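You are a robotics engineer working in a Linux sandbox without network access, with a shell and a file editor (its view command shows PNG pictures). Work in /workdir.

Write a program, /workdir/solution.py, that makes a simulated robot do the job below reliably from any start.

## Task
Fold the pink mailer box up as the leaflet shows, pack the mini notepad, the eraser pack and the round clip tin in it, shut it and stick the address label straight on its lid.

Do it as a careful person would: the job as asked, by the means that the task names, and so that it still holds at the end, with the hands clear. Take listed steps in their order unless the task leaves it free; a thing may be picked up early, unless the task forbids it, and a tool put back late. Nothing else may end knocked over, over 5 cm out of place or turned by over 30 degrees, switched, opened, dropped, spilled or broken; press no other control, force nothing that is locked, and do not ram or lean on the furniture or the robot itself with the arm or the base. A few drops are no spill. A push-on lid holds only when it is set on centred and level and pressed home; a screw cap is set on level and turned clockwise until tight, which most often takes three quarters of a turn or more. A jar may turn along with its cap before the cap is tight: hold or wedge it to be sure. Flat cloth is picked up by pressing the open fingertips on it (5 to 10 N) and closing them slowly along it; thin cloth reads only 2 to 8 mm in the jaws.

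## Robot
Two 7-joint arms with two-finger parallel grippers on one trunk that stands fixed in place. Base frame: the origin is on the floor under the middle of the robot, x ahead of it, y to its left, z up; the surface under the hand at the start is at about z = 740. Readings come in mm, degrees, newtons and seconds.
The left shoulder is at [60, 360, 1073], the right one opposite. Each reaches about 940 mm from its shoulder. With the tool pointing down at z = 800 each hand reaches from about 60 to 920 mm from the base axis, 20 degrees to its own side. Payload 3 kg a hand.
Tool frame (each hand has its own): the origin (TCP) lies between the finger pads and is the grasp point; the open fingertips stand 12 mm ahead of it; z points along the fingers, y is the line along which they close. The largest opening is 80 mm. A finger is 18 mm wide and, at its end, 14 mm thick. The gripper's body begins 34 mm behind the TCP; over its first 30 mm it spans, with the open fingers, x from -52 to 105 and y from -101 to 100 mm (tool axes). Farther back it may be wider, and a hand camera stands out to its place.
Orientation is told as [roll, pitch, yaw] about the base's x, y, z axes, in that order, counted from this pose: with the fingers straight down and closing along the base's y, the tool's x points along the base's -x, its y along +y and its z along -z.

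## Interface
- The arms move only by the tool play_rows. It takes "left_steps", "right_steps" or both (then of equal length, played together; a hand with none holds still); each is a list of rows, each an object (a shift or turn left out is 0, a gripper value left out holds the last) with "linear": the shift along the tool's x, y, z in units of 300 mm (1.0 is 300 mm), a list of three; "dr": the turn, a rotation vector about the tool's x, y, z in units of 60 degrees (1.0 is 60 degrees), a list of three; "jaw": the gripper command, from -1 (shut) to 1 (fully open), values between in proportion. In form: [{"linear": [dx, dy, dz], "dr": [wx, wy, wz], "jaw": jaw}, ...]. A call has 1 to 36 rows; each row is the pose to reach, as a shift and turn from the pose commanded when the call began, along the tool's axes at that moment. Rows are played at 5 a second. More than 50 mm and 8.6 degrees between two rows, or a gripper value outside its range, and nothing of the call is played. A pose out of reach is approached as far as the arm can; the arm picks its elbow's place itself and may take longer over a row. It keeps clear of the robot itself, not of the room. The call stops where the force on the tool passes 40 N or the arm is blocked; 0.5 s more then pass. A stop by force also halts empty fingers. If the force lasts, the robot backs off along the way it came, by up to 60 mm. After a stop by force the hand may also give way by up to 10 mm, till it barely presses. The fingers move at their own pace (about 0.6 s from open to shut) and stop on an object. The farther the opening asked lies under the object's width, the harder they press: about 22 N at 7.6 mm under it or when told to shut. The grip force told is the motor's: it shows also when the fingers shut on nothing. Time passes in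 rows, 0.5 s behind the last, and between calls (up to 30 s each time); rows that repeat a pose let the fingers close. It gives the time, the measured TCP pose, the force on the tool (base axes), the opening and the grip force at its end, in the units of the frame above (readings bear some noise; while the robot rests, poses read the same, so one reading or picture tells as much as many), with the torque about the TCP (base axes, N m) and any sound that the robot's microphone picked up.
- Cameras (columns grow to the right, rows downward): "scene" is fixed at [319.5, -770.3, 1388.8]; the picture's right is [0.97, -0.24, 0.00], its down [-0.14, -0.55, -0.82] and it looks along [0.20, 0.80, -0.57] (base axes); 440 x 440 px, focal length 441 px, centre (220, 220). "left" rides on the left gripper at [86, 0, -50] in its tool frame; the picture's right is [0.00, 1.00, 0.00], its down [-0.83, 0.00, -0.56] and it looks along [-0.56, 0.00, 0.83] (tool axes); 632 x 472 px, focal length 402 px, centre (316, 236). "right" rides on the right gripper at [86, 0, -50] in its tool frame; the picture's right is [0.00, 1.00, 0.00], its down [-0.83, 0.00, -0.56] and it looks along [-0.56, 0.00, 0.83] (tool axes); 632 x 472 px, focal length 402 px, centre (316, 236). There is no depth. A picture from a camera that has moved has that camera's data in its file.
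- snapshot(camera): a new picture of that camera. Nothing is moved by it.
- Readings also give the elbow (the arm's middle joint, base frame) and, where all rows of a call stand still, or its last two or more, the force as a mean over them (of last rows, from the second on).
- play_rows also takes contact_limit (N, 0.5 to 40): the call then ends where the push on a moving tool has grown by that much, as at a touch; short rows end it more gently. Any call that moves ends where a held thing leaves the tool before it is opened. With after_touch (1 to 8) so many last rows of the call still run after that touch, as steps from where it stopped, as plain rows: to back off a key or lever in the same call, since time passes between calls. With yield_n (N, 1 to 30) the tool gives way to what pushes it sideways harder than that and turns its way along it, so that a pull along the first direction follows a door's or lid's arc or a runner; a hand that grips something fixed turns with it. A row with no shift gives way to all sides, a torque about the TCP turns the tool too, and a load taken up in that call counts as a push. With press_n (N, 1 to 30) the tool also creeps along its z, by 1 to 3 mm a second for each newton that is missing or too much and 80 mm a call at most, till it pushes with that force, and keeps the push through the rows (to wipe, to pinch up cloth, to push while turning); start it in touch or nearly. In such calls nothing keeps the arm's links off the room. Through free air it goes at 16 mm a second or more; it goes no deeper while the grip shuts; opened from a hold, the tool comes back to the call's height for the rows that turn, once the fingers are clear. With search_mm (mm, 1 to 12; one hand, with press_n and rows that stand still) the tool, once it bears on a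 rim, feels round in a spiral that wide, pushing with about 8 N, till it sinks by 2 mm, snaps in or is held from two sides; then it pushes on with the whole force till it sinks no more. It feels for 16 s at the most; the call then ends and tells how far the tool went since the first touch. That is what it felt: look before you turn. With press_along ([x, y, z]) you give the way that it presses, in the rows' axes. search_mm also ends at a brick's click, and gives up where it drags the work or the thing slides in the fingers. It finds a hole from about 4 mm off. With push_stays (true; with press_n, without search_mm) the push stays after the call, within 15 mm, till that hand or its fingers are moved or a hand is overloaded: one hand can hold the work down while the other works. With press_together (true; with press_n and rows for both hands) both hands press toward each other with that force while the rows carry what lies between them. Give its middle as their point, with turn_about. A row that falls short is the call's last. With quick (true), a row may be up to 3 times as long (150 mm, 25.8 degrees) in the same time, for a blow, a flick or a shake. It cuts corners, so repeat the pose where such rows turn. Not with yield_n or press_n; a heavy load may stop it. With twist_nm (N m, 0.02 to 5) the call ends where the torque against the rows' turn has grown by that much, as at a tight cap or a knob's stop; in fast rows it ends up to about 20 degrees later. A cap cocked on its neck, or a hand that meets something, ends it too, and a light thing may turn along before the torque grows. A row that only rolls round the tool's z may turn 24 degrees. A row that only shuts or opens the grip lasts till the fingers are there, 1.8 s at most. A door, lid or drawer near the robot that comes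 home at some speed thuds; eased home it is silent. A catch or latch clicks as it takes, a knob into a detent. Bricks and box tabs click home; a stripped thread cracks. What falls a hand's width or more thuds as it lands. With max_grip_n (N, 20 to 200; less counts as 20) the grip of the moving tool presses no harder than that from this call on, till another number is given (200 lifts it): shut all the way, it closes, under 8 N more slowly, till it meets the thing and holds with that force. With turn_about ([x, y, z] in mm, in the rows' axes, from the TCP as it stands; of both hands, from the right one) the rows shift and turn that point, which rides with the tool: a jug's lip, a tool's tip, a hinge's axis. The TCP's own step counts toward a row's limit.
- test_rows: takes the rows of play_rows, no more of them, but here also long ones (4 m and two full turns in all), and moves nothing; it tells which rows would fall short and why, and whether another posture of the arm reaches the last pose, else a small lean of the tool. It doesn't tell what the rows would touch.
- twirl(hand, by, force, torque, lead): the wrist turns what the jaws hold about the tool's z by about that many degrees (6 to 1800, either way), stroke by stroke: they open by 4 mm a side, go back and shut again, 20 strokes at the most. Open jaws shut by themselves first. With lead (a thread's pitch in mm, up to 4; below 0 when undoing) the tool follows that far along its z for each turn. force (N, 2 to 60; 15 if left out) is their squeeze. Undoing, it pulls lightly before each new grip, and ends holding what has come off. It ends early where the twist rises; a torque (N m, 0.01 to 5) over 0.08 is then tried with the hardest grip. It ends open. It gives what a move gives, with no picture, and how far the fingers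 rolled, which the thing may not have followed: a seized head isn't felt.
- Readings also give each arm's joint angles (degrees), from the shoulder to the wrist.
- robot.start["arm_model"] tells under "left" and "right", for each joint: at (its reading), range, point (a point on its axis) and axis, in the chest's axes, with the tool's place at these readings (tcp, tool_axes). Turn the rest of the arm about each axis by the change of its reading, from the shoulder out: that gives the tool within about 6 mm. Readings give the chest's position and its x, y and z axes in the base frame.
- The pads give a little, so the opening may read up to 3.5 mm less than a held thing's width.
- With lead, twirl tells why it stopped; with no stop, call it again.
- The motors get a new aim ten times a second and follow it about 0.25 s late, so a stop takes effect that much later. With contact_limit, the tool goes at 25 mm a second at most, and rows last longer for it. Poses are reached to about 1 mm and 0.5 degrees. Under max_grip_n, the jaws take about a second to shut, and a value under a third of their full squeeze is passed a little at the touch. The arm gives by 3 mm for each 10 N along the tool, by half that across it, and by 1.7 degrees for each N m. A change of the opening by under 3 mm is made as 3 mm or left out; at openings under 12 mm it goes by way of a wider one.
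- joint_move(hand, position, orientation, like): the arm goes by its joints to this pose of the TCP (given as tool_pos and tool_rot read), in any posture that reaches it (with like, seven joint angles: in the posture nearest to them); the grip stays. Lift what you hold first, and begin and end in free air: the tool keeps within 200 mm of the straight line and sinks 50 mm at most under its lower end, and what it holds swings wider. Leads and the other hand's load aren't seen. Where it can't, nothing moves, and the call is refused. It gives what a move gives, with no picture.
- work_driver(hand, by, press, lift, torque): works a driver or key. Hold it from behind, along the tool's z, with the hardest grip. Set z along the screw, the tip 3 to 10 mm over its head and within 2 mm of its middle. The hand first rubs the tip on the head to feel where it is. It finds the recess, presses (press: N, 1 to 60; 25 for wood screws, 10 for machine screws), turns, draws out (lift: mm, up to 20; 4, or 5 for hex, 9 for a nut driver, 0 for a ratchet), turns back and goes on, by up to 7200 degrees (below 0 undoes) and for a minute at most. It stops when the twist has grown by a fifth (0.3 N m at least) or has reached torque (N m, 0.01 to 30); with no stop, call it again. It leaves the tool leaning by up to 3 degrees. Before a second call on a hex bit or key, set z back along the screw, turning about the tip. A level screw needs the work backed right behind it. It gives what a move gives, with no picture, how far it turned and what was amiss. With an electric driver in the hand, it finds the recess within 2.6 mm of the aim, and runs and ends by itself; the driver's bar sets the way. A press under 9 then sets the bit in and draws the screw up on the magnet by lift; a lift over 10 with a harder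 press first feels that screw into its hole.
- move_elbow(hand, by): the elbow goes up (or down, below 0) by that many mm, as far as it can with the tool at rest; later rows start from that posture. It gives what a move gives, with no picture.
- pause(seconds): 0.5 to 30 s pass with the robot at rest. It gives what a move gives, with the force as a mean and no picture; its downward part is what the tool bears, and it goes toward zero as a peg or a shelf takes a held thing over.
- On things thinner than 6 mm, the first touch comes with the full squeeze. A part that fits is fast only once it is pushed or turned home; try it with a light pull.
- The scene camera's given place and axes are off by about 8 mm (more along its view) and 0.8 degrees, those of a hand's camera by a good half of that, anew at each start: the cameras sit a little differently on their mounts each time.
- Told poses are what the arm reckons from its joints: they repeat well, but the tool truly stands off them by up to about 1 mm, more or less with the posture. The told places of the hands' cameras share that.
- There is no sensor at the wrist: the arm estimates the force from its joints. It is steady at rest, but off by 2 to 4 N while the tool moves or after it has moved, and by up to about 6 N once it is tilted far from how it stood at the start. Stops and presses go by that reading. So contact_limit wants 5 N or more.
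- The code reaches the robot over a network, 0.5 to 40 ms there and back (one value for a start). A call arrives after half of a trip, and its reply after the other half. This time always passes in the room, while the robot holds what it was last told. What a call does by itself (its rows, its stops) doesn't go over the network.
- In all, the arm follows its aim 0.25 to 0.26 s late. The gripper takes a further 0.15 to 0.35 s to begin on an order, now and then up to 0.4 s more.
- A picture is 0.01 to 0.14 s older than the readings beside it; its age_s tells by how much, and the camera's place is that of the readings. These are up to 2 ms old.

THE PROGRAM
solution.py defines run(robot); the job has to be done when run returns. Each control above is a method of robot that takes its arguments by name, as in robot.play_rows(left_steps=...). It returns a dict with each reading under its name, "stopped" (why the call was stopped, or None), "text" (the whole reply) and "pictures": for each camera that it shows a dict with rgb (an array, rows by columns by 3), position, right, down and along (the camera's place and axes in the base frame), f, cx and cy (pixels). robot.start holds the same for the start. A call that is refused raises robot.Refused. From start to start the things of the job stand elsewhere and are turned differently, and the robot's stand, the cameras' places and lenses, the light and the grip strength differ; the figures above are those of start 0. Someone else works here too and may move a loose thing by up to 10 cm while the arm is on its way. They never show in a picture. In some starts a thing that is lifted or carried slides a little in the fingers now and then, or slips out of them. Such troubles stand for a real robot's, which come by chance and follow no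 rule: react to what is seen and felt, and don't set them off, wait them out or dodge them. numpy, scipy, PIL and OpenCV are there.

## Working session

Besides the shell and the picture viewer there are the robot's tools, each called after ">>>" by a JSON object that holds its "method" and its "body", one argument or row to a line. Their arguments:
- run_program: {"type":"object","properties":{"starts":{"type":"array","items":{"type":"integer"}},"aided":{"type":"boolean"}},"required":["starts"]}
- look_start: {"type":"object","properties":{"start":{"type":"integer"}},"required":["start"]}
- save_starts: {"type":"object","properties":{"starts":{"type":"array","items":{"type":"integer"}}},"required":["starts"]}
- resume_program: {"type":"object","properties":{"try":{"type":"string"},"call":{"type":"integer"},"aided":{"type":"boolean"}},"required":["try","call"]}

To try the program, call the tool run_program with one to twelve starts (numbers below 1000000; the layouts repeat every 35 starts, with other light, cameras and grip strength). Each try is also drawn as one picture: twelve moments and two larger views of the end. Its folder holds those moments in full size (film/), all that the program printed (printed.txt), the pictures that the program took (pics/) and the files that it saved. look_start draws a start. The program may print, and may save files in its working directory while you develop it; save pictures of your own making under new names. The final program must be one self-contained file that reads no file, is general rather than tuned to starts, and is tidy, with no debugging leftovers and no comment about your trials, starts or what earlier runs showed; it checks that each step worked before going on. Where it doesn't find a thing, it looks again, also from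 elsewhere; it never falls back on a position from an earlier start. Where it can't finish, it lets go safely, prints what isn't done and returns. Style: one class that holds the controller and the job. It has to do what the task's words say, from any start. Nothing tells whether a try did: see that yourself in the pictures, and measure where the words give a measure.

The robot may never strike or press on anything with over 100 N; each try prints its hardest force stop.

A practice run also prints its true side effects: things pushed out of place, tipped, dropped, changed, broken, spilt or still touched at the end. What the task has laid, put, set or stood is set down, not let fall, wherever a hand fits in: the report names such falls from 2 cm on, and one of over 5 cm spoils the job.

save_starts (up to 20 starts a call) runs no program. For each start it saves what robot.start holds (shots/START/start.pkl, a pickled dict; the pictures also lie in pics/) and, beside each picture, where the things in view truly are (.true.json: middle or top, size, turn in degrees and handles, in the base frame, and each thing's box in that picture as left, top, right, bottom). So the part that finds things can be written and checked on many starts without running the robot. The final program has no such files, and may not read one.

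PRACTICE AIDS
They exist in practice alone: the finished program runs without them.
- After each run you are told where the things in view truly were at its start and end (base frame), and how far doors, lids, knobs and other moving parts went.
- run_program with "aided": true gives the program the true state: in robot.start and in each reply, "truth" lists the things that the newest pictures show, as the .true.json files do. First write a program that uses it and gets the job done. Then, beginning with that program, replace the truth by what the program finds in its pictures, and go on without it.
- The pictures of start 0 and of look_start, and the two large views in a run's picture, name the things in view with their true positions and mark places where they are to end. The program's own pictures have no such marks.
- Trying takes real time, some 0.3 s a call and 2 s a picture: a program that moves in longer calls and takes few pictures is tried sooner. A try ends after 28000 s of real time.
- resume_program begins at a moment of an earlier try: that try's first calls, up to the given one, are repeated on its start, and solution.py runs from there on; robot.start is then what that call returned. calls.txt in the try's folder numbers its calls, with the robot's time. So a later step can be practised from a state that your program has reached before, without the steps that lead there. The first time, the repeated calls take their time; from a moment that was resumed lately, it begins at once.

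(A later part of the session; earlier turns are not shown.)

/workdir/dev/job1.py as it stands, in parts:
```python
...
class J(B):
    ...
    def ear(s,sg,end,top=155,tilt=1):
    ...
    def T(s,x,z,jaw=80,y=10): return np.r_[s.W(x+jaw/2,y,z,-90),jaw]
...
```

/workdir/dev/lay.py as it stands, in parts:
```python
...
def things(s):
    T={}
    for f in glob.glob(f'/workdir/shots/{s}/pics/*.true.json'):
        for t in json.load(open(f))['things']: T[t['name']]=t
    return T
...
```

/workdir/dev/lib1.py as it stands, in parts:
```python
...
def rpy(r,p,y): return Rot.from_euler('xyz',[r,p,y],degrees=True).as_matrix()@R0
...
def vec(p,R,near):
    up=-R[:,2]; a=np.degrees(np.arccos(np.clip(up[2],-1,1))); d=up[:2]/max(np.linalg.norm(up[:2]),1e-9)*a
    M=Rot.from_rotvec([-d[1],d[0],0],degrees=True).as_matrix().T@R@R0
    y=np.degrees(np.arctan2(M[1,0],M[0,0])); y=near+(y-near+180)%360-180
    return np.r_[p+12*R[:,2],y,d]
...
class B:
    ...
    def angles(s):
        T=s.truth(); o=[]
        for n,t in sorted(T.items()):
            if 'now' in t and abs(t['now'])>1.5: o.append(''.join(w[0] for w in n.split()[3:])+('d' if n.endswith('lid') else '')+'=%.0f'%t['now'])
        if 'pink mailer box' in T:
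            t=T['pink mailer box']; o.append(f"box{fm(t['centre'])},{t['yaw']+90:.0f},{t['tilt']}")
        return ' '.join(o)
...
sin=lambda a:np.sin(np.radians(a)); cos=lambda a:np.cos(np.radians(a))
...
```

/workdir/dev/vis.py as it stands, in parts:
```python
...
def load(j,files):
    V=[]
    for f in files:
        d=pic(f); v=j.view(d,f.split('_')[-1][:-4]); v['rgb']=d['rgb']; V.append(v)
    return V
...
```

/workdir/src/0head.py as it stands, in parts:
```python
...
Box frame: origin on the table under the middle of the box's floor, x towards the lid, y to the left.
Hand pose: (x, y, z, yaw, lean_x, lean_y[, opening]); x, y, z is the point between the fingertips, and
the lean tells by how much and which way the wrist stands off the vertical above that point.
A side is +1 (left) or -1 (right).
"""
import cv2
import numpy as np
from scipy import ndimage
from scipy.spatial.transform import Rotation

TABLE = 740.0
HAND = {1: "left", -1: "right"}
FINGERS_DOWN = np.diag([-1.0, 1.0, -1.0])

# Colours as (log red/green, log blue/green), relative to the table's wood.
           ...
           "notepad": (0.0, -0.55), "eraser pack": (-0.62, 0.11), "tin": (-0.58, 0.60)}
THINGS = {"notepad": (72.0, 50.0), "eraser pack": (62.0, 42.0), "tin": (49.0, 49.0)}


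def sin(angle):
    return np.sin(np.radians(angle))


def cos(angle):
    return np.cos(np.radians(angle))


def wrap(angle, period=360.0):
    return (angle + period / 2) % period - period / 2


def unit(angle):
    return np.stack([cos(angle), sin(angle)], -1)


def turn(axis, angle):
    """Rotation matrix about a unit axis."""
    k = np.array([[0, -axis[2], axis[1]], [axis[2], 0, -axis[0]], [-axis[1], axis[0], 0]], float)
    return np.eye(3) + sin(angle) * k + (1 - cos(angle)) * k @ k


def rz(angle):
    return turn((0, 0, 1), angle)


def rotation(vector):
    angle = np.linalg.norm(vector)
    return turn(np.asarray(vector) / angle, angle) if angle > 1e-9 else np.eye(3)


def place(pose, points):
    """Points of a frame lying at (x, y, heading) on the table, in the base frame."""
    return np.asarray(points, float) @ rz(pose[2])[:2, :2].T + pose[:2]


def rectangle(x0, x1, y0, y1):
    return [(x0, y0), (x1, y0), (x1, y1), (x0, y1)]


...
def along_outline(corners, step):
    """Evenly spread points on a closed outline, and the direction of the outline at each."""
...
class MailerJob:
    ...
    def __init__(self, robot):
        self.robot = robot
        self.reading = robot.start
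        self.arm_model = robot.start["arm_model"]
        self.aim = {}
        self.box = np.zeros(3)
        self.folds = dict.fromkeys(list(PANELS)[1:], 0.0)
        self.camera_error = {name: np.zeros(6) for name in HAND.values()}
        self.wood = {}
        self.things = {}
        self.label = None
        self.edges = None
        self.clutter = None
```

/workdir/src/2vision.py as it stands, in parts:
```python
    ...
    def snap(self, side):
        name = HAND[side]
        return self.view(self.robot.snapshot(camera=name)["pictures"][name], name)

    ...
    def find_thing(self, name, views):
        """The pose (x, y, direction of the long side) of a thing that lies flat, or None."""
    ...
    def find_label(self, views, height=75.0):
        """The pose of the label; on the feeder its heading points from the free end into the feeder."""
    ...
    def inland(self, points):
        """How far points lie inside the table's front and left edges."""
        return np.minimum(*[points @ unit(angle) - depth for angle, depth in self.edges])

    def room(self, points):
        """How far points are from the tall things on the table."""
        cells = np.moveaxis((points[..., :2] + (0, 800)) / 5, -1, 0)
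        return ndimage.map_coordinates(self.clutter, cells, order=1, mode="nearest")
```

```bash
cd /workdir && python - <<'E'
import re
p='src/0head.py'; s=open(p).read()
s=s.replace('''Hand pose: (x, y, z, yaw, lean_x, lean_y[, opening]); x, y, z is the point between the fingertips, and
the lean tells by how much and which way the wrist stands off the vertical above that point.
A side is +1 (left) or -1 (right).
"""
import cv2
import numpy as np
from scipy import ndimage
from scipy.spatial.transform import Rotation
''','''Hand pose: (x, y, z, yaw, lean_x, lean_y, opening); x, y, z is the point between the fingertips, and the
lean tells by how much and which way the wrist stands off the vertical above that point.
A side is +1 (left) or -1 (right). Hand poses are written for the left hand and mirrored for the right one.
"""
import re

import cv2
import numpy as np
from scipy import ndimage, sparse
from scipy.sparse.csgraph import dijkstra
from scipy.spatial.transform import Rotation
''')
s=s.replace('''HAND = {1: "left", -1: "right"}
FINGERS_DOWN = np.diag([-1.0, 1.0, -1.0])
''','''BASE = (0.0, 0.0, 0.0)
LEFT, RIGHT = 1, -1
HAND = {LEFT: "left", RIGHT: "right"}
FINGERS_DOWN = np.diag([-1.0, 1.0, -1.0])
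LOOK = (-45, 185, 275, -55, -6, 8, 80)
SURVEY = ((470, 250, 350, 0, 22, 0, 80), (600, 200, 260, -90), (600, 230, 270), (600, 180, 270, 90, 0, 25),
          (560, 200, 320, 0, 25))
''')
s=s.replace('''"tin": (49.0, 49.0)}

''','''"tin": (49.0, 49.0)}

# What each stage needs, as rectangles (x0, x1, y0, y1) and points of the box frame. card: where the box lies;
# fingers: where fingers come down to the table; hands: where the hands pass low; rests: what must lie on the table.
FLAT = [(-126, 235, -143, 143), (-58, 58, -239, 239), (235, 298, -78, 78)]
STAGES = {
    "front wall": {"card": FLAT + [(-90, 90, -175, 175)], "fingers": [], "hands": [(-220, -60, -160, 10)],
                   "rests": [(-50, -30)]},
    "back wall": {"card": FLAT, "fingers": [(297, 335, -65, 45)], "hands": [(290, 365, -125, 105)],
                  "rests": [(-20, -15), (-40, 204)]},
    "right side": {"card": [(-80, 80, -143, 143), (-58, 58, -239, 239)], "fingers": [(-25, 5, -345, -236)],
                   "hands": [(-125, 50, -395, -140), (30, 200, -300, -140)], "rests": [(-20, -250), (-20, 150)]},
    "left side": {"card": [(-80, 80, -100, 143), (-58, 58, 0, 239)], "fingers": [(-25, 5, 236, 345)],
                  "hands": [(-125, 50, -220, 395), (30, 200, 140, 300)], "rests": [(-20, 255), (-25, -93)]},
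    "closing": {"card": [(-60, 60, -95, 95)], "fingers": [(-140, 145, -180, 180), (-35, 145, -225, 225)],
                "hands": [(-110, 215, -230, 230)], "rests": [(-45, 93), (-45, -93)]}}

# How an ear is pushed round, by its angle: the hand's yaw and lean, the point pushed (up the wall, out along
# the ear) and the angle of the wall that carries the ear.
EAR_PATHS = {
    "front": np.array([(-40, 0, -18, 3, 30, 44, 90), (0, 0, -18, 3, 30, 44, 90), (25, 0, -18, 6, 30, 45, 90),
                       (50, 0, -16, 10, 30, 45, 90), (75, 0, -10, 12, 30, 45, 90), (100, 0, -4, 12, 30, 44, 90),
                       (125, 0, 2, 12, 30, 42, 86), (160, 0, 12, 10, 30, 37, 78)]),
    "back": np.array([(-36, -127, 23, 29, 38, 42, 87), (-10, -111, 9, 35, 38, 42, 88), (10, -93, -2, 39, 38, 42, 90),
                      (30, -69, -12, 36, 37, 43, 90), (45, -47, -17, 34, 37, 43, 90), (60, -25, -23, 27, 37, 42, 90),
                      (75, -6, -24, 17, 39, 42, 90), (90, 10, -25, 13, 41, 42, 90), (110, 11, -18, 5, 44, 43, 87),
                      (130, 3, -21, 2, 42, 39, 82), (160, -8, -30, 2, 40, 38, 76)])}

# Where each thing goes in the box (x, y), and how it is held: turn against its long side, offset and lean of the hand.
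PACKING = {"notepad": (0, 33, 0, 0, 0), "eraser pack": (26, -28, 90, 14, 8), "tin": (-22, -30, 0, 0, 0)}


class Stuck(Exception):
    """A move did not go as planned."""


class Unfinished(Exception):
    """A step of the job could not be done."""

''')
s=s.replace('''def rectangle(x0''','''def swept(poses, points):
    """As place, for an array of poses."""
    points = np.asarray(points, float)
    ahead = unit(poses[..., 2:])
    return poses[..., None, :2] + points[:, :1] * ahead + points[:, 1:] * ahead[..., ::-1] * (-1, 1)


def within(poses, points):
    """Points of the base frame as seen from frames at these poses."""
    offset, ahead = points - poses[..., :2], unit(poses[..., 2])
    return np.stack([(offset * ahead).sum(-1), (offset * ahead[..., ::-1] * (-1, 1)).sum(-1)], -1)


def distance_to(areas, points):
    """How far points lie from the nearest of some rectangles."""
    return np.min([np.linalg.norm(points - np.clip(points, (x0, y0), (x1, y1)), axis=-1)
                   for x0, x1, y0, y1 in areas], 0)


def lack(value, least):
    return np.maximum(least - value, 0)


def tool_axes(yaw, lean_x, lean_y):
    return rotation((-lean_y, lean_x, 0)) @ rz(yaw) @ FINGERS_DOWN


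def attitude(axes, near):
    """Yaw (the one nearest to a given yaw) and lean of a tool with these axes."""
    lean = -axes[:2, 2] / max(np.linalg.norm(axes[:2, 2]), 1e-9) * np.degrees(np.arccos(np.clip(-axes[2, 2], -1, 1)))
    level = rotation((lean[1], -lean[0], 0)) @ axes @ FINGERS_DOWN
    return near + wrap(np.degrees(np.arctan2(level[1, 0], level[0, 0])) - near), *lean


def touching(point, corner, *hand):
    """The hand pose, with this yaw and lean, that puts a point of the fingertips (tool x, y) at a point."""
    return np.r_[point - tool_axes(*hand)[:, :2] @ corner, hand]


def rectangle(x0''')
s=s.replace('''        self.aim = {}
''','''        self.aim = {}
        self.holder = None
''')
s=s.replace('''        self.clutter = None
''','''        self.clutter = None
        for side in HAND:
            self.aim[side] = self.measured(side, 0)
''')
open(p,'w').write(s)
E
cat > src/1motion.py <<'E'

    # ------------------------------------------------------------------ moving the arms

    def sense(self, side, what):
        return np.array(self.reading[f"{HAND[side]}_{what}"], float)

    def measured(self, side, near):
        """The hand's pose in the base frame, as the arm reports it."""
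        axes = Rotation.from_euler("xyz", self.sense(side, "tool_rot"), degrees=True).as_matrix() @ FINGERS_DOWN
        return np.r_[self.sense(side, "tool_pos") + 12 * axes[:, 2], attitude(axes, near)]

    def here(self, side, frame=None):
        """The hand's pose as hand poses are written, in the box frame unless another is given."""
        frame = self.box if frame is None else np.array(frame)
        pose = self.measured(side, self.aim[side][3])
        pose = np.r_[within(frame, pose[:2]), pose[2] - TABLE, pose[3] - frame[2], within(frame * (0, 0, 1), pose[4:])]
        return pose * (1, side, 1, side, 1, side)

    @staticmethod
    def in_base(side, pose, frame):
        x, y, z, yaw, lean_x, lean_y, opening = np.r_[pose, (0, 0, 0, np.nan)[len(pose) - 3:]]
        return np.r_[place(frame, (x, side * y)), TABLE + z, frame[2] + side * yaw,
                     place((0, 0, frame[2]), (lean_x, side * lean_y)), opening]

    def go(self, side, *poses, **options):
        return self.move({side: poses}, **options)

    def move(self, paths, frame=None, jaw=None, push=None, **options):
        """Takes each hand through its poses. push: the way in which a call with press_n presses."""
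        frame = self.box if frame is None else frame
        paths = {side: np.array([self.in_base(side, pose, frame) for pose in poses]) for side, poses in paths.items()}
        for side, path in paths.items():
            if jaw is not None:
                path[:, 6] = jaw
            if push is not None:
                direction = rz(frame[2]) @ np.multiply(push, (1, side, 1))
                options["press_along"] = (direction @ tool_axes(*self.aim[side][3:])).tolist()
        return self.follow(paths, **options)

    def follow(self, paths, step=40.0, swing=7.0, hold=0, carrying=False, **options):
        """Plays poses of the base frame as rows of at most step mm and swing degrees; returns what the robot told."""
        rows = {side: [] for side in paths}
        for side, path in paths.items():
            for start, end in zip([self.aim[side], *path], path):
                start = np.r_[start[:6], end[6]]
                angle = abs(end[3] - start[3]) + np.linalg.norm(end[4:6] - start[4:6])
                count = max((np.linalg.norm(end[:3] - start[:3]) + 0.21 * angle) / step, angle / swing, 1)
                rows[side] += list(np.linspace(start, end, int(np.ceil(count)) + 1)[1:])
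        count = max(map(len, rows.values())) + hold
        rows = {side: part + part[-1:] * (count - len(part)) for side, part in rows.items()}
        told = ""
        for first in range(0, count, 36):
            last = min(first + 36, count) - 1
            self.reading = self.robot.play_rows(**options, **{
                HAND[side] + "_steps": [self.row(side, pose) for pose in rows[side][first:last + 1]] for side in rows})
            text, stopped = self.reading["text"], self.reading["stopped"] or ""
            told += text
            for side in rows:
                self.aim[side] = rows[side][last][:6]
                if stopped or "press_n" in options or "out of reach" in text or self.aim[side][2] > TABLE + 135:
                    self.aim[side] = self.measured(side, self.here_yaw(side))
            if "as much as was asked" in stopped:
                break
            if "held thing left" in stopped and not carrying:
                row = min(first + int(re.search(r"row (\d+)", stopped).group(1)), count - 1)
                return told + self.follow({side: rows[side][row:] for side in rows}, step, swing, **options)
            short = [float(value) for values in re.findall(r"short by ([\d.]+) mm and ([\d.]+)", text) for value in values]
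            if stopped or max(short, default=0) > 8:
                raise Stuck(stopped or "a pose is out of reach")
        return told

    def here_yaw(self, side):
        """The hand's yaw roughly, whole turns included, from the last joint's angle."""
        x, y, _ = self.sense(side, "tool_pos")
        return np.degrees(np.arctan2(y - 360 * side, x - 60)) + side * self.sense(side, "joint angles")[6]

    def row(self, side, pose):
        start, end = tool_axes(*self.aim[side][3:]), tool_axes(*pose[3:6])
        shift = pose[:3] - self.aim[side][:3] - 12 * (end - start)[:, 2]
        row = {"linear": (shift @ start / 300).tolist(),
               "dr": (Rotation.from_matrix(start.T @ end).as_rotvec(degrees=True) / 60).tolist()}
        return row if np.isnan(pose[6]) else {**row, "jaw": float(np.clip(pose[6] / 40 - 1, -1, 1))}

    def rise(self, side, height):
        pose = self.here(side)
        if pose[2] < height - 5:
            self.go(side, (*pose[:2], height, *pose[3:]))

    def hold_down(self, side, pose, force=25):
        """Comes down on the box at a pose and leaves the hand pressing there."""
        self.go(side, (*pose[:2], pose[2] + 10, *pose[3:]), step=25)
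        self.go(side, pose, step=5)
        self.go(side, pose, hold=6, press_n=force, push_stays=True, push=(0, 0, -1))
        self.holder = side

    def let_go(self, *shifts):
        """Lifts the holding hand off the box by these shifts, and then clear of it."""
        side, self.holder = self.holder, None
        if side:
            pose = self.here(side)
            self.go(side, *[pose + np.r_[shift, 0, 0, 0] for shift in shifts or [(-3, 0, 100)]])

    def arm_shape(self, side, joints):
        """TCP, tool axes and swivel (the elbow's angle inward from straight up) at these joint angles."""
        model = self.arm_model[HAND[side]]
        matrix, shift, points = np.eye(3), np.zeros(3), []
        for zero, point, axis, angle in zip(model["at"], np.array(model["point"]), np.array(model["axis"]), joints):
            points.append(matrix @ point + shift)
            matrix = matrix @ rotation(axis * (angle - zero))
            shift = points[-1] - matrix @ point
        line, elbow = points[5] - points[1], points[3] - points[1]
        inward = np.cross(line, (0, 0, 1))
        up = np.cross(inward, line) / np.linalg.norm(line)
        swivel = np.degrees(np.arctan2(side * elbow @ inward, elbow @ up))
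        return matrix @ model["tcp"] + shift, matrix @ np.array(model["tool_axes"]).T, swivel

    def set_swivel(self, side, swivel, slack=20):
        """Swings the elbow round to this angle, in free air beside the box."""
        if abs(self.arm_shape(side, self.sense(side, "joint angles"))[2] - swivel) < slack:
            return
        self.go(side, (630, max(400, side * self.box[1] + 330), 230), frame=BASE, hold=1)
        joints = self.sense(side, "joint angles")
        tcp, axes, start = self.arm_shape(side, joints)
        pose = {"position": self.sense(side, "tool_pos").tolist(), "orientation": self.sense(side, "tool_rot").tolist()}

        def misfit(joints, angle):
            now = self.arm_shape(side, joints)
            return np.r_[(now[0] - tcp) / 5, Rotation.from_matrix(now[1] @ axes.T).as_rotvec(degrees=True), now[2] - angle]

        for angle in np.linspace(start, swivel, int(abs(swivel - start) / 25) + 2)[1:]:
            for _ in range(8):
                error = misfit(joints, angle)
                slopes = np.array([misfit(joints + step, angle) - error for step in np.eye(7) * 0.01]).T * 100
                change = np.linalg.solve(slopes.T @ slopes + 1e-3 * np.eye(7), -slopes.T @ error)
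                joints = joints + change * min(1, 20 / max(abs(change).max(), 1e-6))
            try:
                self.reading = self.robot.joint_move(hand=HAND[side], like=joints.tolist(), **pose)
            except self.robot.Refused:
                break
        self.aim[side] = self.measured(side, 0)
        self.go(side, LOOK)

E
python - <<'E'
import pickle
L=pickle.load(open('/workdir/runs/070_start0/log.pkl','rb'))
import sys; sys.path.insert(0,'/workdir/dev')
from lib1 import *
for r in L[::9]:
    o=[]
    for h,sg in(('left',1),('right',-1)):
        p=np.array(r[h+'_tool_pos']); j=r[h+'_joint angles']; az=np.degrees(np.arctan2(p[1]-360*sg,p[0]-60))
        q=vec(p,rpy(*r[h+'_tool_rot']),0); o.append('%s yaw %4.0f lean %3.0f az %4.0f j7 %4.0f az-j7 %4.0f'%(h[0],q[3],np.hypot(*q[4:]),az,j[6],az-j[6]))
    print(*o)
E
```

```text
l yaw   79 lean  75 az  -18 j7   34 az-j7  -52 r yaw  -11 lean   1 az   34 j7   58 az-j7  -24
l yaw   79 lean  75 az  -35 j7   18 az-j7  -53 r yaw  -11 lean   1 az   34 j7   58 az-j7  -24
l yaw   79 lean  76 az  -35 j7   17 az-j7  -52 r yaw -101 lean  74 az   32 j7   14 az-j7   18
l yaw -101 lean   1 az  -42 j7  -51 az-j7    9 r yaw -101 lean  74 az   34 j7    6 az-j7   28
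l yaw -101 lean   0 az  -47 j7  -45 az-j7   -2 r yaw -101 lean  74 az   34 j7    6 az-j7   28
```

```bash
cd /workdir && python - <<'E'
p='src/1motion.py'; s=open(p).read()
a=s.index('    def here_yaw'); b=s.index('    def row(')
s=s[:a]+s[b:]
s=s.replace('''                self.aim[side] = rows[side][last][:6]
                if stopped or "press_n" in options or "out of reach" in text or self.aim[side][2] > TABLE + 135:
                    self.aim[side] = self.measured(side, self.here_yaw(side))
''','''                end = rows[side][last][:6]
                if stopped or "press_n" in options or "out of reach" in text or end[2] > TABLE + 135:
                    end = self.measured(side, (self.aim[side][3] + end[3]) / 2)
                self.aim[side] = end
''')
open(p,'w').write(s)
E
cat > src/3plan.py <<'E'

    # ------------------------------------------------------------------ finding room on the table

    def crowding(self, poses, areas, gap):
        """By how much the tall things on the table come nearer than gap to areas of the box frame."""
        points = np.concatenate([along_outline(rectangle(*area), 50.0)[0] for area in areas]
                                + [rectangle(*area) for area in areas])
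        return lack(self.room(swept(poses, points)).min(-1), gap)

    @staticmethod
    def reach(side, points):
        return np.linalg.norm(points - (60, 360 * side), axis=-1)

    def in_the_way(self, poses, areas):
        return sum(distance_to(areas, within(poses, thing[:2])) < 50 for thing in self.things.values())

    def stage_cost(self, stage, poses):
        """How badly each of these poses of the box suits a stage of the work."""
        needs = STAGES[stage]
        heading = wrap(poses[..., 2])
        cost = 0.15 * np.linalg.norm(poses[..., :2] - (460, 0), axis=-1) + abs(heading)
        cost += 10 * self.crowding(poses, needs["card"] + needs["hands"], 20)
        cost += 10 * lack(self.inland(swept(poses, needs["rests"])).min(-1), 15)
        cost += 60 * self.in_the_way(poses, needs["card"] + needs["fingers"])
        if stage == "front wall":
            overhang = -self.inland(swept(poses, [(-125.7, -30)]))[..., 0]
            return cost + 20 * lack(6, abs(overhang - 38)) + 20 * lack(15, abs(wrap(heading - self.edges[0][0]))) \
                + 3 * lack(poses[..., 0], 390)
        if stage == "back wall":
            cost += 10 * lack(795, self.reach(RIGHT, swept(poses, [(324, -10)]))[..., 0])
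        if stage == "closing":
            cost += 10 * lack(distance_to(needs["card"], within(poses, place(self.label, (-125, 0)))), 130)
        return cost + 10 * lack(15, abs(heading)) + 3 * lack(poses[..., 0], 400) + 2 * lack(110, abs(poses[..., 1]))

    def corner_cost(self, poses, corner):
        """How awkward it is to have the left hand in this corner of the blank and the right one opposite."""
        left, right = np.moveaxis(swept(poses, [corner, np.negative(corner)]), -2, 0)
        cost = lack((left - right)[..., 1], 105)
        for side, point in ((LEFT, left), (RIGHT, right)):
            cost += lack(815, self.reach(side, point)) + lack(self.reach(side, point), 250) + lack(self.room(point), 55)
        return cost

    def travel_cost(self, stage, poses):
        """What a millimetre of the way to a stage costs at each of these poses."""
        card = STAGES[stage]["card"]
        cost = self.crowding(poses, card, 15) + 2 * self.in_the_way(poses, card)
        cost += lack(self.inland(swept(poses, [(40, 0)]))[..., 0], 50)
        if stage == "front wall":
            cost += np.min([self.corner_cost(poses, (x, y)) for x in (-70, 70) for y in (-155, 155)], 0)
        return 0.15 * (1 + cost)

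    def plan_route(self, stages):
        """For each of these stages the poses along which the box is slid to its place for that stage."""
        axes = [value + step * np.arange(min((low - value) // step, 0), max((high - value) // step, 0) + 1)
                for value, low, high, step in ((self.box[0], 370, 720, 10), (self.box[1], -220, 200, 12))]
        axes.append(self.box[2] + (np.arange(0, 360, 5) if abs(self.box[2]) > 50 else np.arange(-50, 51, 5)))
        poses = np.stack(np.meshgrid(*axes, indexing="ij"), -1)
        numbers = np.arange(poses[..., 0].size).reshape(poses.shape[:3])
        poses = poses.reshape(-1, 3)
        starts = np.tile(numbers.ravel(), 13)
        ends = np.concatenate([np.roll(numbers, np.subtract(shift, 1), (0, 1, 2)).ravel()
                               for shift in list(np.ndindex(3, 3, 3))[:13]])
        gaps = poses[ends] - poses[starts]
        lengths = np.linalg.norm(np.c_[gaps[:, :2], 3 * wrap(gaps[:, 2])], axis=1)
        starts, ends, lengths = starts[lengths < 25], ends[lengths < 25], lengths[lengths < 25]

        source = len(poses)
        total = np.where(np.linalg.norm(poses - self.box, axis=1) < 1e-6, 1.0, 1e9)
        trace = []
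        for stage in stages:
            travel = self.travel_cost(stage, poses)
            graph = sparse.csr_matrix((np.r_[lengths * (travel[starts] + travel[ends]) / 2, total],
                                       (np.r_[starts, np.full(source, source)], np.r_[ends, np.arange(source)])),
                                      shape=(source + 1, source + 1))
            moved, before = dijkstra(graph, directed=False, indices=source, return_predecessors=True)
            trace.append((before, moved[:-1] + 70 < total))
            total = np.minimum(total, moved[:-1] + 70) + self.stage_cost(stage, poses)
        route, way = {}, [total.argmin()]
        for stage, (before, moves) in zip(stages[::-1], trace[::-1]):
            way = way[:1]
            while moves[way[-1]] and before[way[0]] != source:
                way.insert(0, before[way[0]])
            route[stage] = poses[way]
            route[stage][:, 2] = np.unwrap(wrap(poses[way, 2]), period=360)
        return route

    def blocks(self, route, points):
        """Whether things at these points would be in the way on a route."""
        return np.any([(distance_to(STAGES[stage]["card"], within(way, points[..., None, :])).min(-1) < 50)
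                       | (distance_to(STAGES[stage]["fingers"] or FLAT, within(way[-1], points)) < 50)
                       for stage, way in route.items()], 0)

    def free_spot(self, name, route):
        """A place near a thing where it is out of the way and can be picked up again."""
        spots = np.mgrid[300:860:10, -100:500:10].reshape(2, -1).T.astype(float)
        cost = 0.1 * np.linalg.norm(spots - self.things[name][:2], axis=1) + lack(spots[:, 1], 200)
        cost += 10 * (lack(self.inland(spots), 50) + lack(self.room(spots), 120) + lack(790, self.reach(LEFT, spots)))
        for other, thing in self.things.items():
            cost += 10 * lack(np.linalg.norm(spots - thing[:2], axis=1), 110) * (other != name)
        for shift in rectangle(-12, 12, -12, 12):
            cost += sum(100.0 * self.blocks({stage: way}, spots + shift) for stage, way in route.items())
        return spots[cost.argmin()]

    def go_to_stage(self, stage):
        """Sets aside what is in the way and slides the box to where this stage can be done."""
        for _ in range(7):
            route = self.plan_route(list(STAGES)[list(STAGES).index(stage):])
            way = route[stage]
            for name in [name for name, thing in self.things.items() if self.blocks({stage: way}, thing[:2])]:
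                self.set_aside(name, self.free_spot(name, route))
            if len(way) == 1:
                return
            self.let_go()
            if self.folds["front"] < 45:
                self.slide_blank(way)
            else:
                self.slide_box(way)
            self.measure()
        raise Stuck("the box does not come to its place")

    def slide(self, holds, way):
        """Moves the hands, which keep their poses in the box frame, so that the box follows a way."""
        way = np.linspace(way[:-1], way[1:], 2, endpoint=False, axis=1).reshape(-1, 3).tolist() + [way[-1]]
        way = ndimage.uniform_filter1d(np.pad(way, ((2, 2), (0, 0)), "edge"), 5, axis=0)
        self.follow({side: [self.in_base(side, pose, frame) for frame in way] for side, pose in holds.items()}, hold=1)
        self.box = np.r_[way[-1, :2], wrap(way[-1, 2])]

    def slide_blank(self, way):
        """Cages the flat blank with the shut fingers in two opposite corners, and slides it as far as they can."""
        choices = []
        for x, y in rectangle(-1, 1, -1, 1):
            cost, yaws = self.corner_cost(way, (70 * x, 155 * y)), {}
            for side in HAND:
                options = []
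                for yaw in range(-360, 361, 90):
                    hands = np.c_[swept(way, [(70 * x * side, 155 * y * side)])[:, 0], way[:, 2] + side * yaw]
                    own = side * hands[:, 2]
                    extra = self.crowding(hands, [(-31, 31, -102, 102), (-110, 54, -25, 25)], 10) \
                        + lack(own, -160) + lack(80, own) + 0.01 * abs(own + 30)
                    options.append((extra.sum(), yaw, extra))
                _, yaws[side], extra = min(options, key=lambda option: option[0])
                cost = cost + extra
            count = max(np.argmax(np.r_[cost, np.inf] > 12), 2)
            choices.append((cost[:count].max() - 3 * count, count, x, y, yaws))
        _, count, x, y, yaws = min(choices, key=lambda choice: choice[0])

        def corners(gap, height):
            sizes = {side: (14, 9) if yaws[side] % 180 else (9, 14) for side in HAND}
            return {side: (x * side * (58 + size[0] + gap), y * (142.7 + size[1] + gap), height, yaws[side], 0, 0, 0)
                    for side, size in sizes.items()}

        def visit(*stops, **options):
            self.move({side: [corners(*stop)[side] for stop in stops] for side in HAND}, **options)

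        self.box = way[0]
        visit((5, 140), hold=1)
        self.fit([self.snap(side) for side in HAND])
        if np.linalg.norm((self.box - way[0]) * (1, 1, 3)) < 12:
            visit((5, 12), step=30)
            visit((5, 1.6), (0.5, 1.6), step=4)
            self.slide(corners(0.5, 1.6), np.r_[[self.box], way[1:count]])
            self.box[2] = way[count - 1, 2]
            visit((4, 1.6), (4, 12), step=6)
            visit((4, 140))
        self.box[2] = wrap(self.box[2])

    def slide_box(self, way):
        """Takes the box by its upright front wall and slides it."""
        side = min(HAND, key=lambda side: abs(self.arm_shape(side, self.sense(side, "joint angles"))[2]))
        angle = self.folds["front"] + 2

        def wall(height, opening):
            x, z = (-56.5, 1.5) + height * unit(180 - angle)
            return x, 35, z, -90, angle - 90, 0, opening

        self.go(side, (-110, 130, 190, -90, angle - 90, 0, 44), wall(110, 44))
        self.go(side, wall(46, 44), step=20)
        self.go(side, wall(46, 0), hold=5)
        if self.sense(side, "width") > 0.8:
            self.slide({side: wall(46, 0)}, way)
        self.go(side, wall(46, 44), hold=4)
        self.go(side, wall(110, 44), (-110, 130, 190, -90, angle - 90, 0, 44))
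E
cat > src/4job.py <<'E'

    # ------------------------------------------------------------------ handling the loose things

    def locate(self, name):
        """Looks for a thing from above its last known place, then from further off."""
        x, y = self.things[name][:2]
        hand = self.here(LEFT, BASE)
        for pose in ((x, y, max(hand[2], 110), *hand[3:], 80), (x, y, 275, 0, 0, 0, 80), *SURVEY):
            self.go(LEFT, pose, frame=BASE, hold=1)
            found = self.find_thing(name, [self.snap(LEFT)])
            if found is not None:
                self.things[name] = found
                return
        raise Unfinished(f"the {name} is not to be seen")

    def pick_up(self, name, turned=0, offset=0, lean=0):
        """Takes a thing off the table with the left hand and returns the frame in which the hand holds it."""
        def grasp():
            x, y, heading = self.things[name]
            frames = np.array([(x, y, yaw) for yaw in (np.arange(-120, 61, 15) if name == "tin" else
                                                       wrap(heading + turned + 30, 180) - 30 + np.array([0, 180, -180]))])
            hand = [(-31 - offset, 31 - offset, -102, 102), (-110 - offset, 54, -25, 25)]
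            cost = self.crowding(frames, hand, 10) + lack(frames[:, 2], -160) + lack(80, frames[:, 2])
            for other in self.things.keys() - {name}:
                cost += lack(distance_to([(-9 - offset, 9, -54, 54)], within(frames, self.things[other][:2])), 45)
            return frames[np.argmin(cost + 0.02 * abs(frames[:, 2] - self.aim[LEFT][3]))]

        for _ in range(4):
            self.locate(name)
            frame = grasp()
            self.go(LEFT, (-offset, 0, 110, 0, -lean, 0, 80), (-offset, 0, 50, 0, -lean, 0), frame=frame, hold=1)
            found = self.find_thing(name, [self.snap(LEFT)])
            if found is None or np.linalg.norm(found[:2] - frame[:2]) > 15:
                self.rise(LEFT, 110)
                continue
            self.things[name] = found
            frame = grasp()
            self.go(LEFT, (-offset, 0, 30, 0, -lean, 0), (-offset, 0, 9, 0, -lean, 0), frame=frame, step=12)
            self.go(LEFT, (-offset, 0, 9, 0, -lean, 0, 0), frame=frame, hold=5)
            self.go(LEFT, (-offset, 0, 45, 0, -lean, 0), frame=frame, step=15)
            if self.sense(LEFT, "width") > 30:
                return frame
            self.go(LEFT, (-offset, 0, 110, 0, -lean, 0, 80), frame=frame)
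        raise Stuck(f"the {name} does not stay in the fingers")

    def carry(self, name, *poses, **options):
        """Moves the left hand with a thing in it, and keeps track of where the thing was last held."""
        try:
            for pose in poses:
                self.go(LEFT, pose, carrying=True, **options)
                if self.sense(LEFT, "width") < 30:
                    raise Stuck(f"the {name} slipped out of the fingers")
        finally:
            self.things[name][:2] = self.aim[LEFT][:2]

    def approach(self, name):
        """The poses that lead from beside the box to above a thing, clear of the upright lid."""
        x, y = within(self.box, self.things[name][:2])
        if self.folds["back"] < 45:
            return [(x, y, 140)]
        return [(-20, 300, 140), (x, max(y, 300), 140), (x, y, 140)] if y > 120 else [LOOK[:3], (x, y, 275)]

    def set_aside(self, name, spot):
        self.let_go()
        self.set_swivel(LEFT, 0, slack=40)
        self.go(LEFT, *self.approach(name))
        frame = self.pick_up(name)
        width, frame[:2] = self.sense(LEFT, "width"), spot
        self.carry(name, (0, 0, 45), frame=frame, step=30)
        self.carry(name, (0, 0, 9.5), frame=frame, step=8, hold=1)
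        self.go(LEFT, (0, 0, 9.5, 0, 0, 0, width + 16), frame=frame, hold=3)
        self.go(LEFT, (0, 0, 140), frame=frame)
        self.go(LEFT, *self.approach(name)[::-1], LOOK)

    def pack(self, name):
        """Lowers a thing into the box until the hand is just over the walls, and lets go there."""
        x, y, turned, offset, lean = PACKING[name]
        x, clear = x - offset, min(x - offset, -12)
        self.go(LEFT, *self.approach(name))
        self.pick_up(name, turned, offset, lean)
        width, yaw = self.sense(LEFT, "width"), self.here(LEFT)[3]
        way = [(*point[:2], point[2] if point[2] > 140 else 50, yaw, -lean * cos(yaw), -lean * sin(yaw))
               for point in self.approach(name)[::-1]]
        self.carry(name, *way, (-20, 270, max(way[-1][2], 95), 0, -lean, 0), (clear, y, 95, 0, -lean, 0), step=30)
        low = (x, y, 27.5 + 0.4 * lean, 0, -lean, 0)
        self.carry(name, (min(x, 0), y, 50, 0, -lean, 0), (x, y, low[2] + 6, 0, -lean, 0), step=15)
        self.go(LEFT, low, step=3, hold=1)
        self.go(LEFT, (*low, width + 11), hold=3)
        self.go(LEFT, (clear, y, 60, 0, -lean, 0), (clear, y, 110, 0, -lean, 0), step=25)
        self.go(LEFT, (-20, 200, 140, 0, 0, 0, 80))
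        self.measure()

    # ------------------------------------------------------------------ front and back wall

    def fold_front_wall(self):
        """The wall overhangs the table's edge: the right hand takes it as with a fork and turns it up."""
        def fork(angle, lean, radius, gap, rise=0.0, out=0.0):
            x, z = (-56.5, 2 + rise) + radius * unit(180 - angle) + 1.5 * unit(90 - angle) \
                - gap / 2 * unit(lean) + out * unit(90 + lean)
            return x, 30, z, -90, -lean, 0

        angle = self.folds["front"]
        if angle < 12:
            self.go(RIGHT, fork(0, 30, 6, 76, out=130), fork(0, 30, 6, 76, out=50), jaw=76)
            self.go(RIGHT, fork(0, 30, 6, 76, 3), step=15, hold=1)
            self.go(RIGHT, fork(0, 30, 6, 56, 3), jaw=56, step=3, hold=2)
            self.go(RIGHT, fork(0, 30, 6, 56, -6), step=3, hold=1)
            self.go(RIGHT, fork(0, 30, 6, 56, -6), jaw=52.5, hold=2)
            self.go(RIGHT, *[fork(angle, 30 - angle, 6, 56, -6) for angle in np.linspace(3, 60, 20)], hold=5)
            self.go(RIGHT, *[fork(angle, 30 - angle, 6, 56, -1) for angle in range(54, 29, -6)], fork(30, 0, 6, 56, 4))
            self.go(RIGHT, fork(30, 0, 6, 66, 4), jaw=80, hold=2)
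            self.go(RIGHT, fork(30, 0, 6, 66, 4, out=100))
            self.measure({"front": (23, 15)})
            return
        lean = min(35, 90 - angle)
        gap = max(42 * cos(lean + angle) + 3 * sin(lean + angle) - 5, 3) + 10
        self.go(RIGHT, fork(angle, lean, 27, gap, out=130), fork(angle, lean, 27, gap, out=50), jaw=gap + 15)
        self.go(RIGHT, fork(angle, lean, 27, gap), step=15, hold=1)
        self.go(RIGHT, fork(90 - lean, lean, 27, 3, -1), jaw=0, step=3, hold=3)
        self.go(RIGHT, *[fork(angle, 90 - angle, 27, 3, -2) for angle in np.linspace(90 - lean, 122, 12)], hold=22)
        self.go(RIGHT, *[fork(angle, 90 - angle, 27, 3) for angle in np.linspace(115, 85, 6)])
        self.go(RIGHT, fork(85, 5, 27, 3), jaw=50, hold=3)
        self.go(RIGHT, fork(85, 5, 27, 3, out=100))
        self.measure({"front": (68, 15)})

    def touch_table(self, side, pose):
        """Lowers the hand at a pose until a finger is on the table; returns by how much it stands over the pose."""
        self.go(side, pose + (0, 0, 60, 0, 0, 0), pose + (0, 0, 7, 0, 0, 0), step=25)
        if "as much as was asked" not in self.go(side, pose - (0, 0, 3, 0, 0, 0), step=1.2, contact_limit=5):
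            self.go(side, pose - (0, 0, 6, 0, 0, 0), step=1.2, contact_limit=5)
        return self.here(side)[2] - pose[2]

    def raise_lid(self):
        """Presses a finger against the far edge of the blank and lifts lid and back wall by friction."""
        def push(x, z, twist, roll=0, across=0.0, **options):
            self.go(RIGHT, (x, 10 - across, z, twist, 0, roll), press_n=7, push=(-1, 0, 0), **options)
            return self.here(RIGHT)[[0, 2]]

        self.move({LEFT: [(-15, 30, 170, 0, 5, 0, 66)], RIGHT: [(315, 10, 170, -3, 0, 0, 48)]})
        self.hold_down(LEFT, (-15, 30, 4, 0, 5, 0), 22)
        z = self.touch_table(RIGHT, np.array((315, 10, 1, -3, 0, 0))) + 1.2
        self.go(RIGHT, (315, 10, z, -3), hold=1)
        self.go(RIGHT, (300, 10, z, -3), step=1.2, contact_limit=5)
        x, z = push(self.here(RIGHT)[0], z, -3, hold=2)
        x, z = push(x - 1.7, z + 27.5, -3, step=2.5)
        x, z = push(x, z - 38 * sin(12), -3, 12, 0.6, swing=2.5)
        x, z = push(x, z, 3, 12, 0.6, swing=2)
        x, z = push(x - 3.8, z + 21.5, 3, 12, step=4)
        arc = [(x, z) - 239 * unit(12) + (239 + np.interp(angle, (14, 36), (0, 2.5))) * unit(angle)
               for angle in (16, 20, 25, 30, 36, 43, 50, 57, 64, 70)]
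        self.go(RIGHT, *[(x, 10, z, 3, 0, 12) for x, z in arc], step=12, hold=12)
        self.go(RIGHT, *[(68.4 + 250 * cos(angle), 10, 245 * sin(angle) - 12, 3, 0, 12) for angle in (60, 50, 40)],
                (310, 10, 160), step=20)
        self.let_go((0, 0, 130))
        self.measure({"back": (24, 15)})

    def fold_back_wall(self):
        """Takes the raised lid over the top, and presses the back wall's crease so that it stays upright."""
        def behind(angle, radius, lean):
            x, z = (56.4, 1.5) + radius * unit(angle) + 1.5 * unit(angle - 90)
            return touching((x, 25, z), (9, 0), 0, lean, 10)

        self.hold_left_wall()
        start = min(self.folds["back"], 100)
        if start < 60:
            x, z = (56.4, 0) + 241 * unit(start)
            self.go(RIGHT, (x + 40, 40, 275, 0, 0, 12), (x + 35, 40, max(z - 27, 10), 0, 0, 12), jaw=0)
        else:
            self.go(RIGHT, (0, 120, 290, 0, 0, 12), (150 + 241 * cos(start), 40, 290, 0, 0, 12), jaw=0)
        self.go(RIGHT, *[(66.4 + 241 * cos(angle), 40, max(241 * sin(angle) - 25, 10), 0, 0, 12)
                         for angle in np.linspace(start - 3, 100, 11)], step=15)
        self.go(RIGHT, behind(110, 215, 0), behind(120, 215, 0), behind(130, 200, 5), behind(128, 150, 22),
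                behind(126, 90, 22), behind(124, 60, 22), step=15)
        self.go(RIGHT, behind(135, 60, 22), behind(146, 60, 22), step=3)
        self.go(RIGHT, behind(146, 60, 22), hold=22, press_n=29, push=(-sin(152), 0, cos(152)))
        self.go(RIGHT, behind(140, 60, 22), behind(125, 62, 22), behind(105, 64, 30), behind(90, 70, 32),
                behind(70, 80, 32), (150, 30, 200, 0, 10, 10), (150, 30, 290, 0, 0, 10), step=20)
        self.go(RIGHT, (0, 150, 290))
        self.measure({"back": (90, 15), "lid": (0, 8)})

    def hold_left_wall(self):
        if not self.holder:
            self.go(LEFT, (0, 195, 170, -90, 0, 18, 66))
            self.hold_down(LEFT, (0, 195, 5.5, -90, 0, 18))

    def crease_front_wall(self):
        """Presses the front wall's crease so that the wall stays upright."""
        def before(angle):
            x, z = (-65.5, 3.5) + 60 * unit(180 - angle) + 1.5 * unit(270 - angle)
            return x, 25, z, 0, -10, 12

        self.hold_left_wall()
        self.go(RIGHT, (-120, 40, 150, 0, -10, 12), (-120, 25, 50, 0, -10, 12), jaw=0)
        self.go(RIGHT, *map(before, np.linspace(60, 128, 9)), step=8)
        self.go(RIGHT, before(137), before(146), step=3)
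        self.go(RIGHT, before(146), hold=22, press_n=29, push=(sin(152), 0, cos(152)))
        self.go(RIGHT, *map(before, np.linspace(140, 75, 6)), (-110, 25, 130, 0, -10, 12), step=20)
        self.let_go((0, 0, 140))
        self.measure({"front": (88, 10)})

    # ------------------------------------------------------------------ ears and side walls

    def hold_for(self, side):
        """Sets the elbows for work on one side of the box, while the other hand holds it down."""
        if not self.holder:
            self.set_swivel(-side, -25)
        self.set_swivel(side, 65)
        if self.holder:
            return
        if self.folds[HAND[-side] + " wall"] < 45:
            self.go(-side, (-10, 200, 150, 0, 0, 0, 76), (-12, 100, 130))
            self.hold_down(-side, (-12, 100, 4))
        else:
            self.hold_ridge(-side)

    def hold_ridge(self, side):
        self.go(side, (-20, 200, 150, 0, 0, 0, 80), (-12, 118, 130))
        self.hold_down(side, (-12, 118, 27))

    @staticmethod
    def ear_pose(end, angle, sag):
        """The pose in which a corner of the inner finger touches the outer face of an ear at this angle."""
        table = EAR_PATHS[end]
        *hand, height, out, wall = (np.interp(angle, table[:, 0], column) for column in table.T[1:])
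        wall, way = 90 - (90 - wall) * sag, 1 if end == "back" else -1
        up, inward = np.array([way * cos(wall), 0, sin(wall)]), np.array([-way * sin(wall), 0, cos(wall)])
        along, normal = (0, cos(angle), 0) + sin(angle) * inward, (0, sin(angle), 0) - cos(angle) * inward
        point = (56.4 * way, 90, 1.5) + height * up + out * along + 1.5 * normal
        corners = np.array(rectangle(-9, 9, -54, -40)) @ tool_axes(*hand)[:, :2].T
        weights = np.exp(-corners @ normal / 1.5)
        corner = weights @ corners / weights.sum()
        return np.r_[point - corner + normal * (corner @ normal - (corners @ normal).min()), hand]

    def fold_ear(self, side, end):
        self.hold_for(side)
        top, sag = (155, 1.0) if self.folds[HAND[-side] + " wall"] < 45 else (150, 0.25)

        def ear(angle, *shift):
            return self.ear_pose(end, angle, sag) + np.r_[shift or (0, 0, 0), 0, 0, 0]

        if end == "front":
            self.go(side, (-30, 230, 150, 0, 0, 5), ear(-40, 0, 0, 100), ear(-40), jaw=80)
        else:
            self.go(side, (60, 225, 150, -110, 5, 20), jaw=80)
            self.go(side, ear(-36, 12, 60, 50), ear(-36, 6, 25, 5), ear(-36), step=25)
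        self.go(side, *map(ear, (-10, 10, 30, 45, 60, 75, 90, 105, 120)), step=8, swing=6)
        self.go(side, ear(130), ear(140), ear(top), step=3, hold=18)
        self.go(side, ear(130), ear(110), ear(85), ear(70, 0, 10, 0), ear(70, -10, 45, 80), step=20)
        self.measure({f"{HAND[side]} {end} ear": (85, 20), end: (self.folds[end], 8)})

    def straighten_walls(self, side):
        """Nudges back and front wall upright again, which folding the ears has pulled outward."""
        self.go(side, (140, 200, 275, 0, 0, 15), (140, 50, 250, 0, 10, 15), (120, 50, 215, 0, 10, 15), jaw=0)
        self.go(side, (47, 50, 215, 0, 10, 15), step=12, hold=2)
        self.go(side, (90, 50, 220, 0, 10, 15), (90, 50, 270, 0, 10, 15), (-100, 100, 270, 0, 0, 15),
                (-100, 70, 50, 0, 0, 15))
        self.go(side, (-65.5, 70, 50, 0, 0, 15), step=4, hold=2)
        self.go(side, (-90, 70, 60, 0, 0, 15), (-80, 200, 120, 0, 0, 15))

    def fold_side_wall(self, side):
        """Rolls the side flap up from its outer edge, over the ears and down inside the box."""
        def finger(y, z, roll=0):
            return touching((-10, y, z), (0, -45), 0, 0, roll)

        def flap(wall, ridge, inner, length):
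            """A point on the outer face of the inner wall."""
            return (93.2, 1.5) + 69.1 * unit(wall) + 6.8 * unit(wall + ridge) \
                + length * unit(wall + ridge + inner) - 1.5 * unit(wall + ridge + inner + 90)

        self.hold_for(side)
        self.straighten_walls(side)
        self.go(side, finger(246, 110, -1), jaw=62)
        z = self.touch_table(side, finger(246, 1, -1)) + 1.3
        self.go(side, finger(246, z, -1), hold=1)
        self.go(side, finger(230, z, -1), step=1.2, contact_limit=5)
        self.go(side, finger(self.here(side)[1] - 45, z, -1), hold=2, press_n=7, push=(0, -1, 0))
        error = (self.here(side) - finger(236, 0.5, -1))[1:3]

        def edge(ridge, inner, squeeze, sink):
            return finger(*flap(0, ridge, inner, 67 - squeeze) - (0, sink) + error)

        self.go(side, edge(2, 2, 0, -0.3), edge(4, 4, 0, -0.3), edge(7, 7, 0, -0.3), edge(10, 10, 1, 0),
                edge(13, 14, 2.5, 0), edge(14, 22, 4, 0), edge(15, 30, 4, 1), step=3)
        self.go(side, edge(17, 38, 4, 4), edge(20, 48, 3, 8), edge(22, 58, 2, 12), edge(25, 66, 0, 15), step=4)
        self.go(side, finger(*flap(10, 22, 62, 51), 3), finger(*flap(25, 20, 56, 50), 8), step=6)
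        self.go(side, finger(*flap(45, 20, 54, 48), 15), finger(*flap(65, 20, 54, 46), 18),
                finger(*flap(80, 20, 54, 44), 18), finger(*flap(90, 22, 58, 42), 18), step=8, swing=3)
        self.go(side, (-10, 76, 62, 0, 0, 14, 48), step=3, hold=2)
        if self.here(-side)[2] < 15:
            self.let_go((-3, 0, 12), (-3, 80, 16), (-10, 100, 120))
        else:
            self.let_go((-3, 0, 55), (-10, 100, 100))
        self.go(side, (-10, 74, 52, 0, 0, 5, 44), (-10, 74, 42), (-10, 74, 31), step=3)
        self.go(side, (-10, 81, 31, 0, 0, 0, 30), step=3, hold=2)
        self.go(side, (-10, 87, 31, 0, 0, 0, 18), step=3, hold=2)
        self.latch(side)

    def latch(self, side):
        """Squeezes the double wall and presses its ridge down until the tabs click into the floor."""
        told = self.go(side, (-10, 89.8, 31, 0, 0, 0, 0), step=3, hold=7)
        for opening in (12, 7.5, 7, 6):
            if "click" in told:
                break
            told += self.go(side, (-10, 89.8, 31, 0, 0, 0, opening), step=3, hold=6)
            for z in (21, 17, 14.5):
                told += self.go(side, (-10, 89.8, z), step=2, hold=2)
                if "click" in told or self.sense(side, "wrist_force")[2] > 31:
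                    break
            self.go(side, (-10, 89.8, 31), step=3)
        self.go(side, (-10, 89.8, 31, 0, 0, 0, 24), hold=4)
        self.go(side, (-10, 84, 31, 0, 0, 0, 40), hold=4)
        self.go(side, (-10, 84, 130), (-20, 200, 170))
        name = HAND[side]
        self.measure({name + " wall": (90, 5), name + " ridge": (90, 15), name + " inner wall": (90, 15)})

    # ------------------------------------------------------------------ shutting the box

    @staticmethod
    def sideways(x, y, z, opening=80):
        """The hand reaching in from its side; x is the inner face of the finger nearer to the robot."""
        return x + opening / 2, y, z, 90, 0, 75, opening

    @staticmethod
    def upright(x, z, opening=80, y=10):
        """The hand pointing down astride the lid; x is the inner face of the finger nearer to the robot."""
        return x + opening / 2, y, z, -90, 0, 0, opening

    def pinch_wing(self, side):
        """Folds a wing of the upright lid forward and pinches it against the lid."""
        hand = self.sideways
        self.go(side, (-15, 290, 170), (80, 290, 190), hand(80, 220, 150), hand(80, 175, 125))
        self.go(side, hand(78, 128, 120), step=15)
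        self.go(side, hand(54, 126, 120), hand(36, 118, 118), hand(26, 104, 116), hand(22, 85, 112), hand(24, 68, 108),
                hand(28, 54, 106), step=6)
        self.go(side, hand(32, 52, 106, 60), hand(38, 52, 106, 35), hand(44, 52, 106, 20), step=4, hold=2)
        self.go(side, hand(48, 52, 106, 8), step=2, hold=18)

    def release_wing(self, side):
        hand = self.sideways
        self.go(side, hand(39, 52, 106, 30), hand(26, 56, 106, 56), hand(20, 85, 108, 68), hand(14, 125, 110), step=10)

    def press_ridge(self, side):
        self.go(side, self.sideways(-36, 115, 100, 60), self.sideways(-36, 88, 92, 60), step=15)
        self.hold_down(side, self.sideways(-36, 88, 82, 60), 15)

    def fold_lid_flaps(self):
        """Creases both wings and the tuck flap, one hand steadying the box or the lid for the other."""
        hand = self.upright
        self.hold_ridge(RIGHT)
        self.pinch_wing(LEFT)
        self.release_wing(LEFT)
        self.let_go((-3, -10, 63), (-3, 172, 123))
        self.press_ridge(LEFT)
        self.pinch_wing(RIGHT)
        self.let_go((0, 12, 28), (6, 112, 58))
        self.go(LEFT, (60, 220, 270, 0, 0, 10), hand(74, 270, y=100), hand(74, 260))
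        self.go(LEFT, hand(72, 226), step=15)
        self.go(LEFT, hand(50, 224), hand(30, 214), hand(18, 200), hand(14, 182), step=5)
        self.go(LEFT, hand(12, 170), hand(6, 158), step=4)
        self.go(LEFT, hand(6, 158, 50), hold=12)
        self.go(LEFT, hand(-5, 170), hand(-5, 275), step=15)
        self.release_wing(RIGHT)
        self.go(RIGHT, self.sideways(14, 220, 150), (0, 260, 250, 0, 0, 10))
        self.measure({"left wing": (85, 20), "right wing": (85, 20), "tuck": (80, 20), "back": (90, 8), "lid": (0, 12)})

    def shut_lid(self):
        """Brings the lid down with the tuck flap caged between the fingers, and presses it home."""
        hand = self.upright

        def cage(lid):
            crease = (57, 70.5) + 109.5 * unit(90 + lid)
            x, z = crease + 40 * unit(204 + lid) + 1.5 * unit(114 + lid)
            return hand(x, z, min(80, crease[0] + ((crease[1] - z) * sin(lid) + 1.5) / cos(lid) - x))

        self.go(RIGHT, (0, 260, 250, 0, 0, 10), self.sideways(-36, 220, 140, 60))
        self.press_ridge(RIGHT)
        self.go(LEFT, hand(-4, 275, y=100), hand(-4, 260), hand(6, 225, 60))
        self.go(LEFT, hand(8, 185, 60), hand(10, 168, 56), cage(8), step=6, hold=2)
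        self.go(LEFT, *map(cage, (15, 22, 30, 37, 44, 50, 56, 60, 64)), step=4)
        self.go(LEFT, hand(-70, 90), hand(-84, 86), hand(-92, 78), step=3)
        self.go(LEFT, hand(-92, 72), step=2, hold=10)
        self.go(LEFT, hand(-92, 140), step=10)
        self.let_go((0, 12, 28), (6, 112, 58))
        self.go(RIGHT, (0, 260, 250, 0, 0, 10))
        self.measure({"lid": (90, 10), "back": (90, 4)})

    # ------------------------------------------------------------------ the label

    def stick_label(self):
        """Pinches the label's free end, peels it off the feeder and lays it on the lid from its far end."""
        way = 1 if self.label[2] < 0 else -1
        hand = attitude(tool_axes(-90 * way, -45, 0) @ turn((0, 1, 0), 40), -90 * way)
        tool = tool_axes(*hand)[:, 2]

        def pinch(x, y, z, back=0):
            return *((x, y, z) - back * tool), *hand

        self.go(RIGHT, (-60, 0, 200), frame=self.label, hold=1)
        found = self.find_label([self.snap(RIGHT)])
        self.label = self.label if found is None else found
        self.go(RIGHT, pinch(-68, 0, 170), pinch(-58, 0, 81), frame=self.label, jaw=24)
        self.go(RIGHT, pinch(-48, 0, 78), pinch(-28, 0, 78), frame=self.label, step=6, hold=1)
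        self.go(RIGHT, pinch(-28, 0, 78), frame=self.label, jaw=0, hold=6)
        self.go(RIGHT, pinch(-20, 0, 95), pinch(-8, 0, 123), frame=self.label, step=4)
        self.go(RIGHT, pinch(-3, 0, 175), frame=self.label, step=8)
        self.go(LEFT, (40, 260, 220, -90, 0, 30))
        self.go(RIGHT, pinch(-13, 20, 185), step=25)
        self.go(RIGHT, pinch(-13, 20, 135), step=15, hold=2)
        self.go(RIGHT, pinch(-13, 20, 114), pinch(-19, 20, 104), pinch(-24, 20, 94), pinch(-26.5, 20, 85), step=3, hold=1)
        self.go(RIGHT, pinch(-26.5, 20, 85), jaw=6, hold=5)
        self.go(RIGHT, pinch(-36, 20, 87), pinch(-50, 20, 90), step=3)
        self.go(RIGHT, pinch(-80, 20, 140), step=15)
        self.measure()
E
```

```text
(no output)
```

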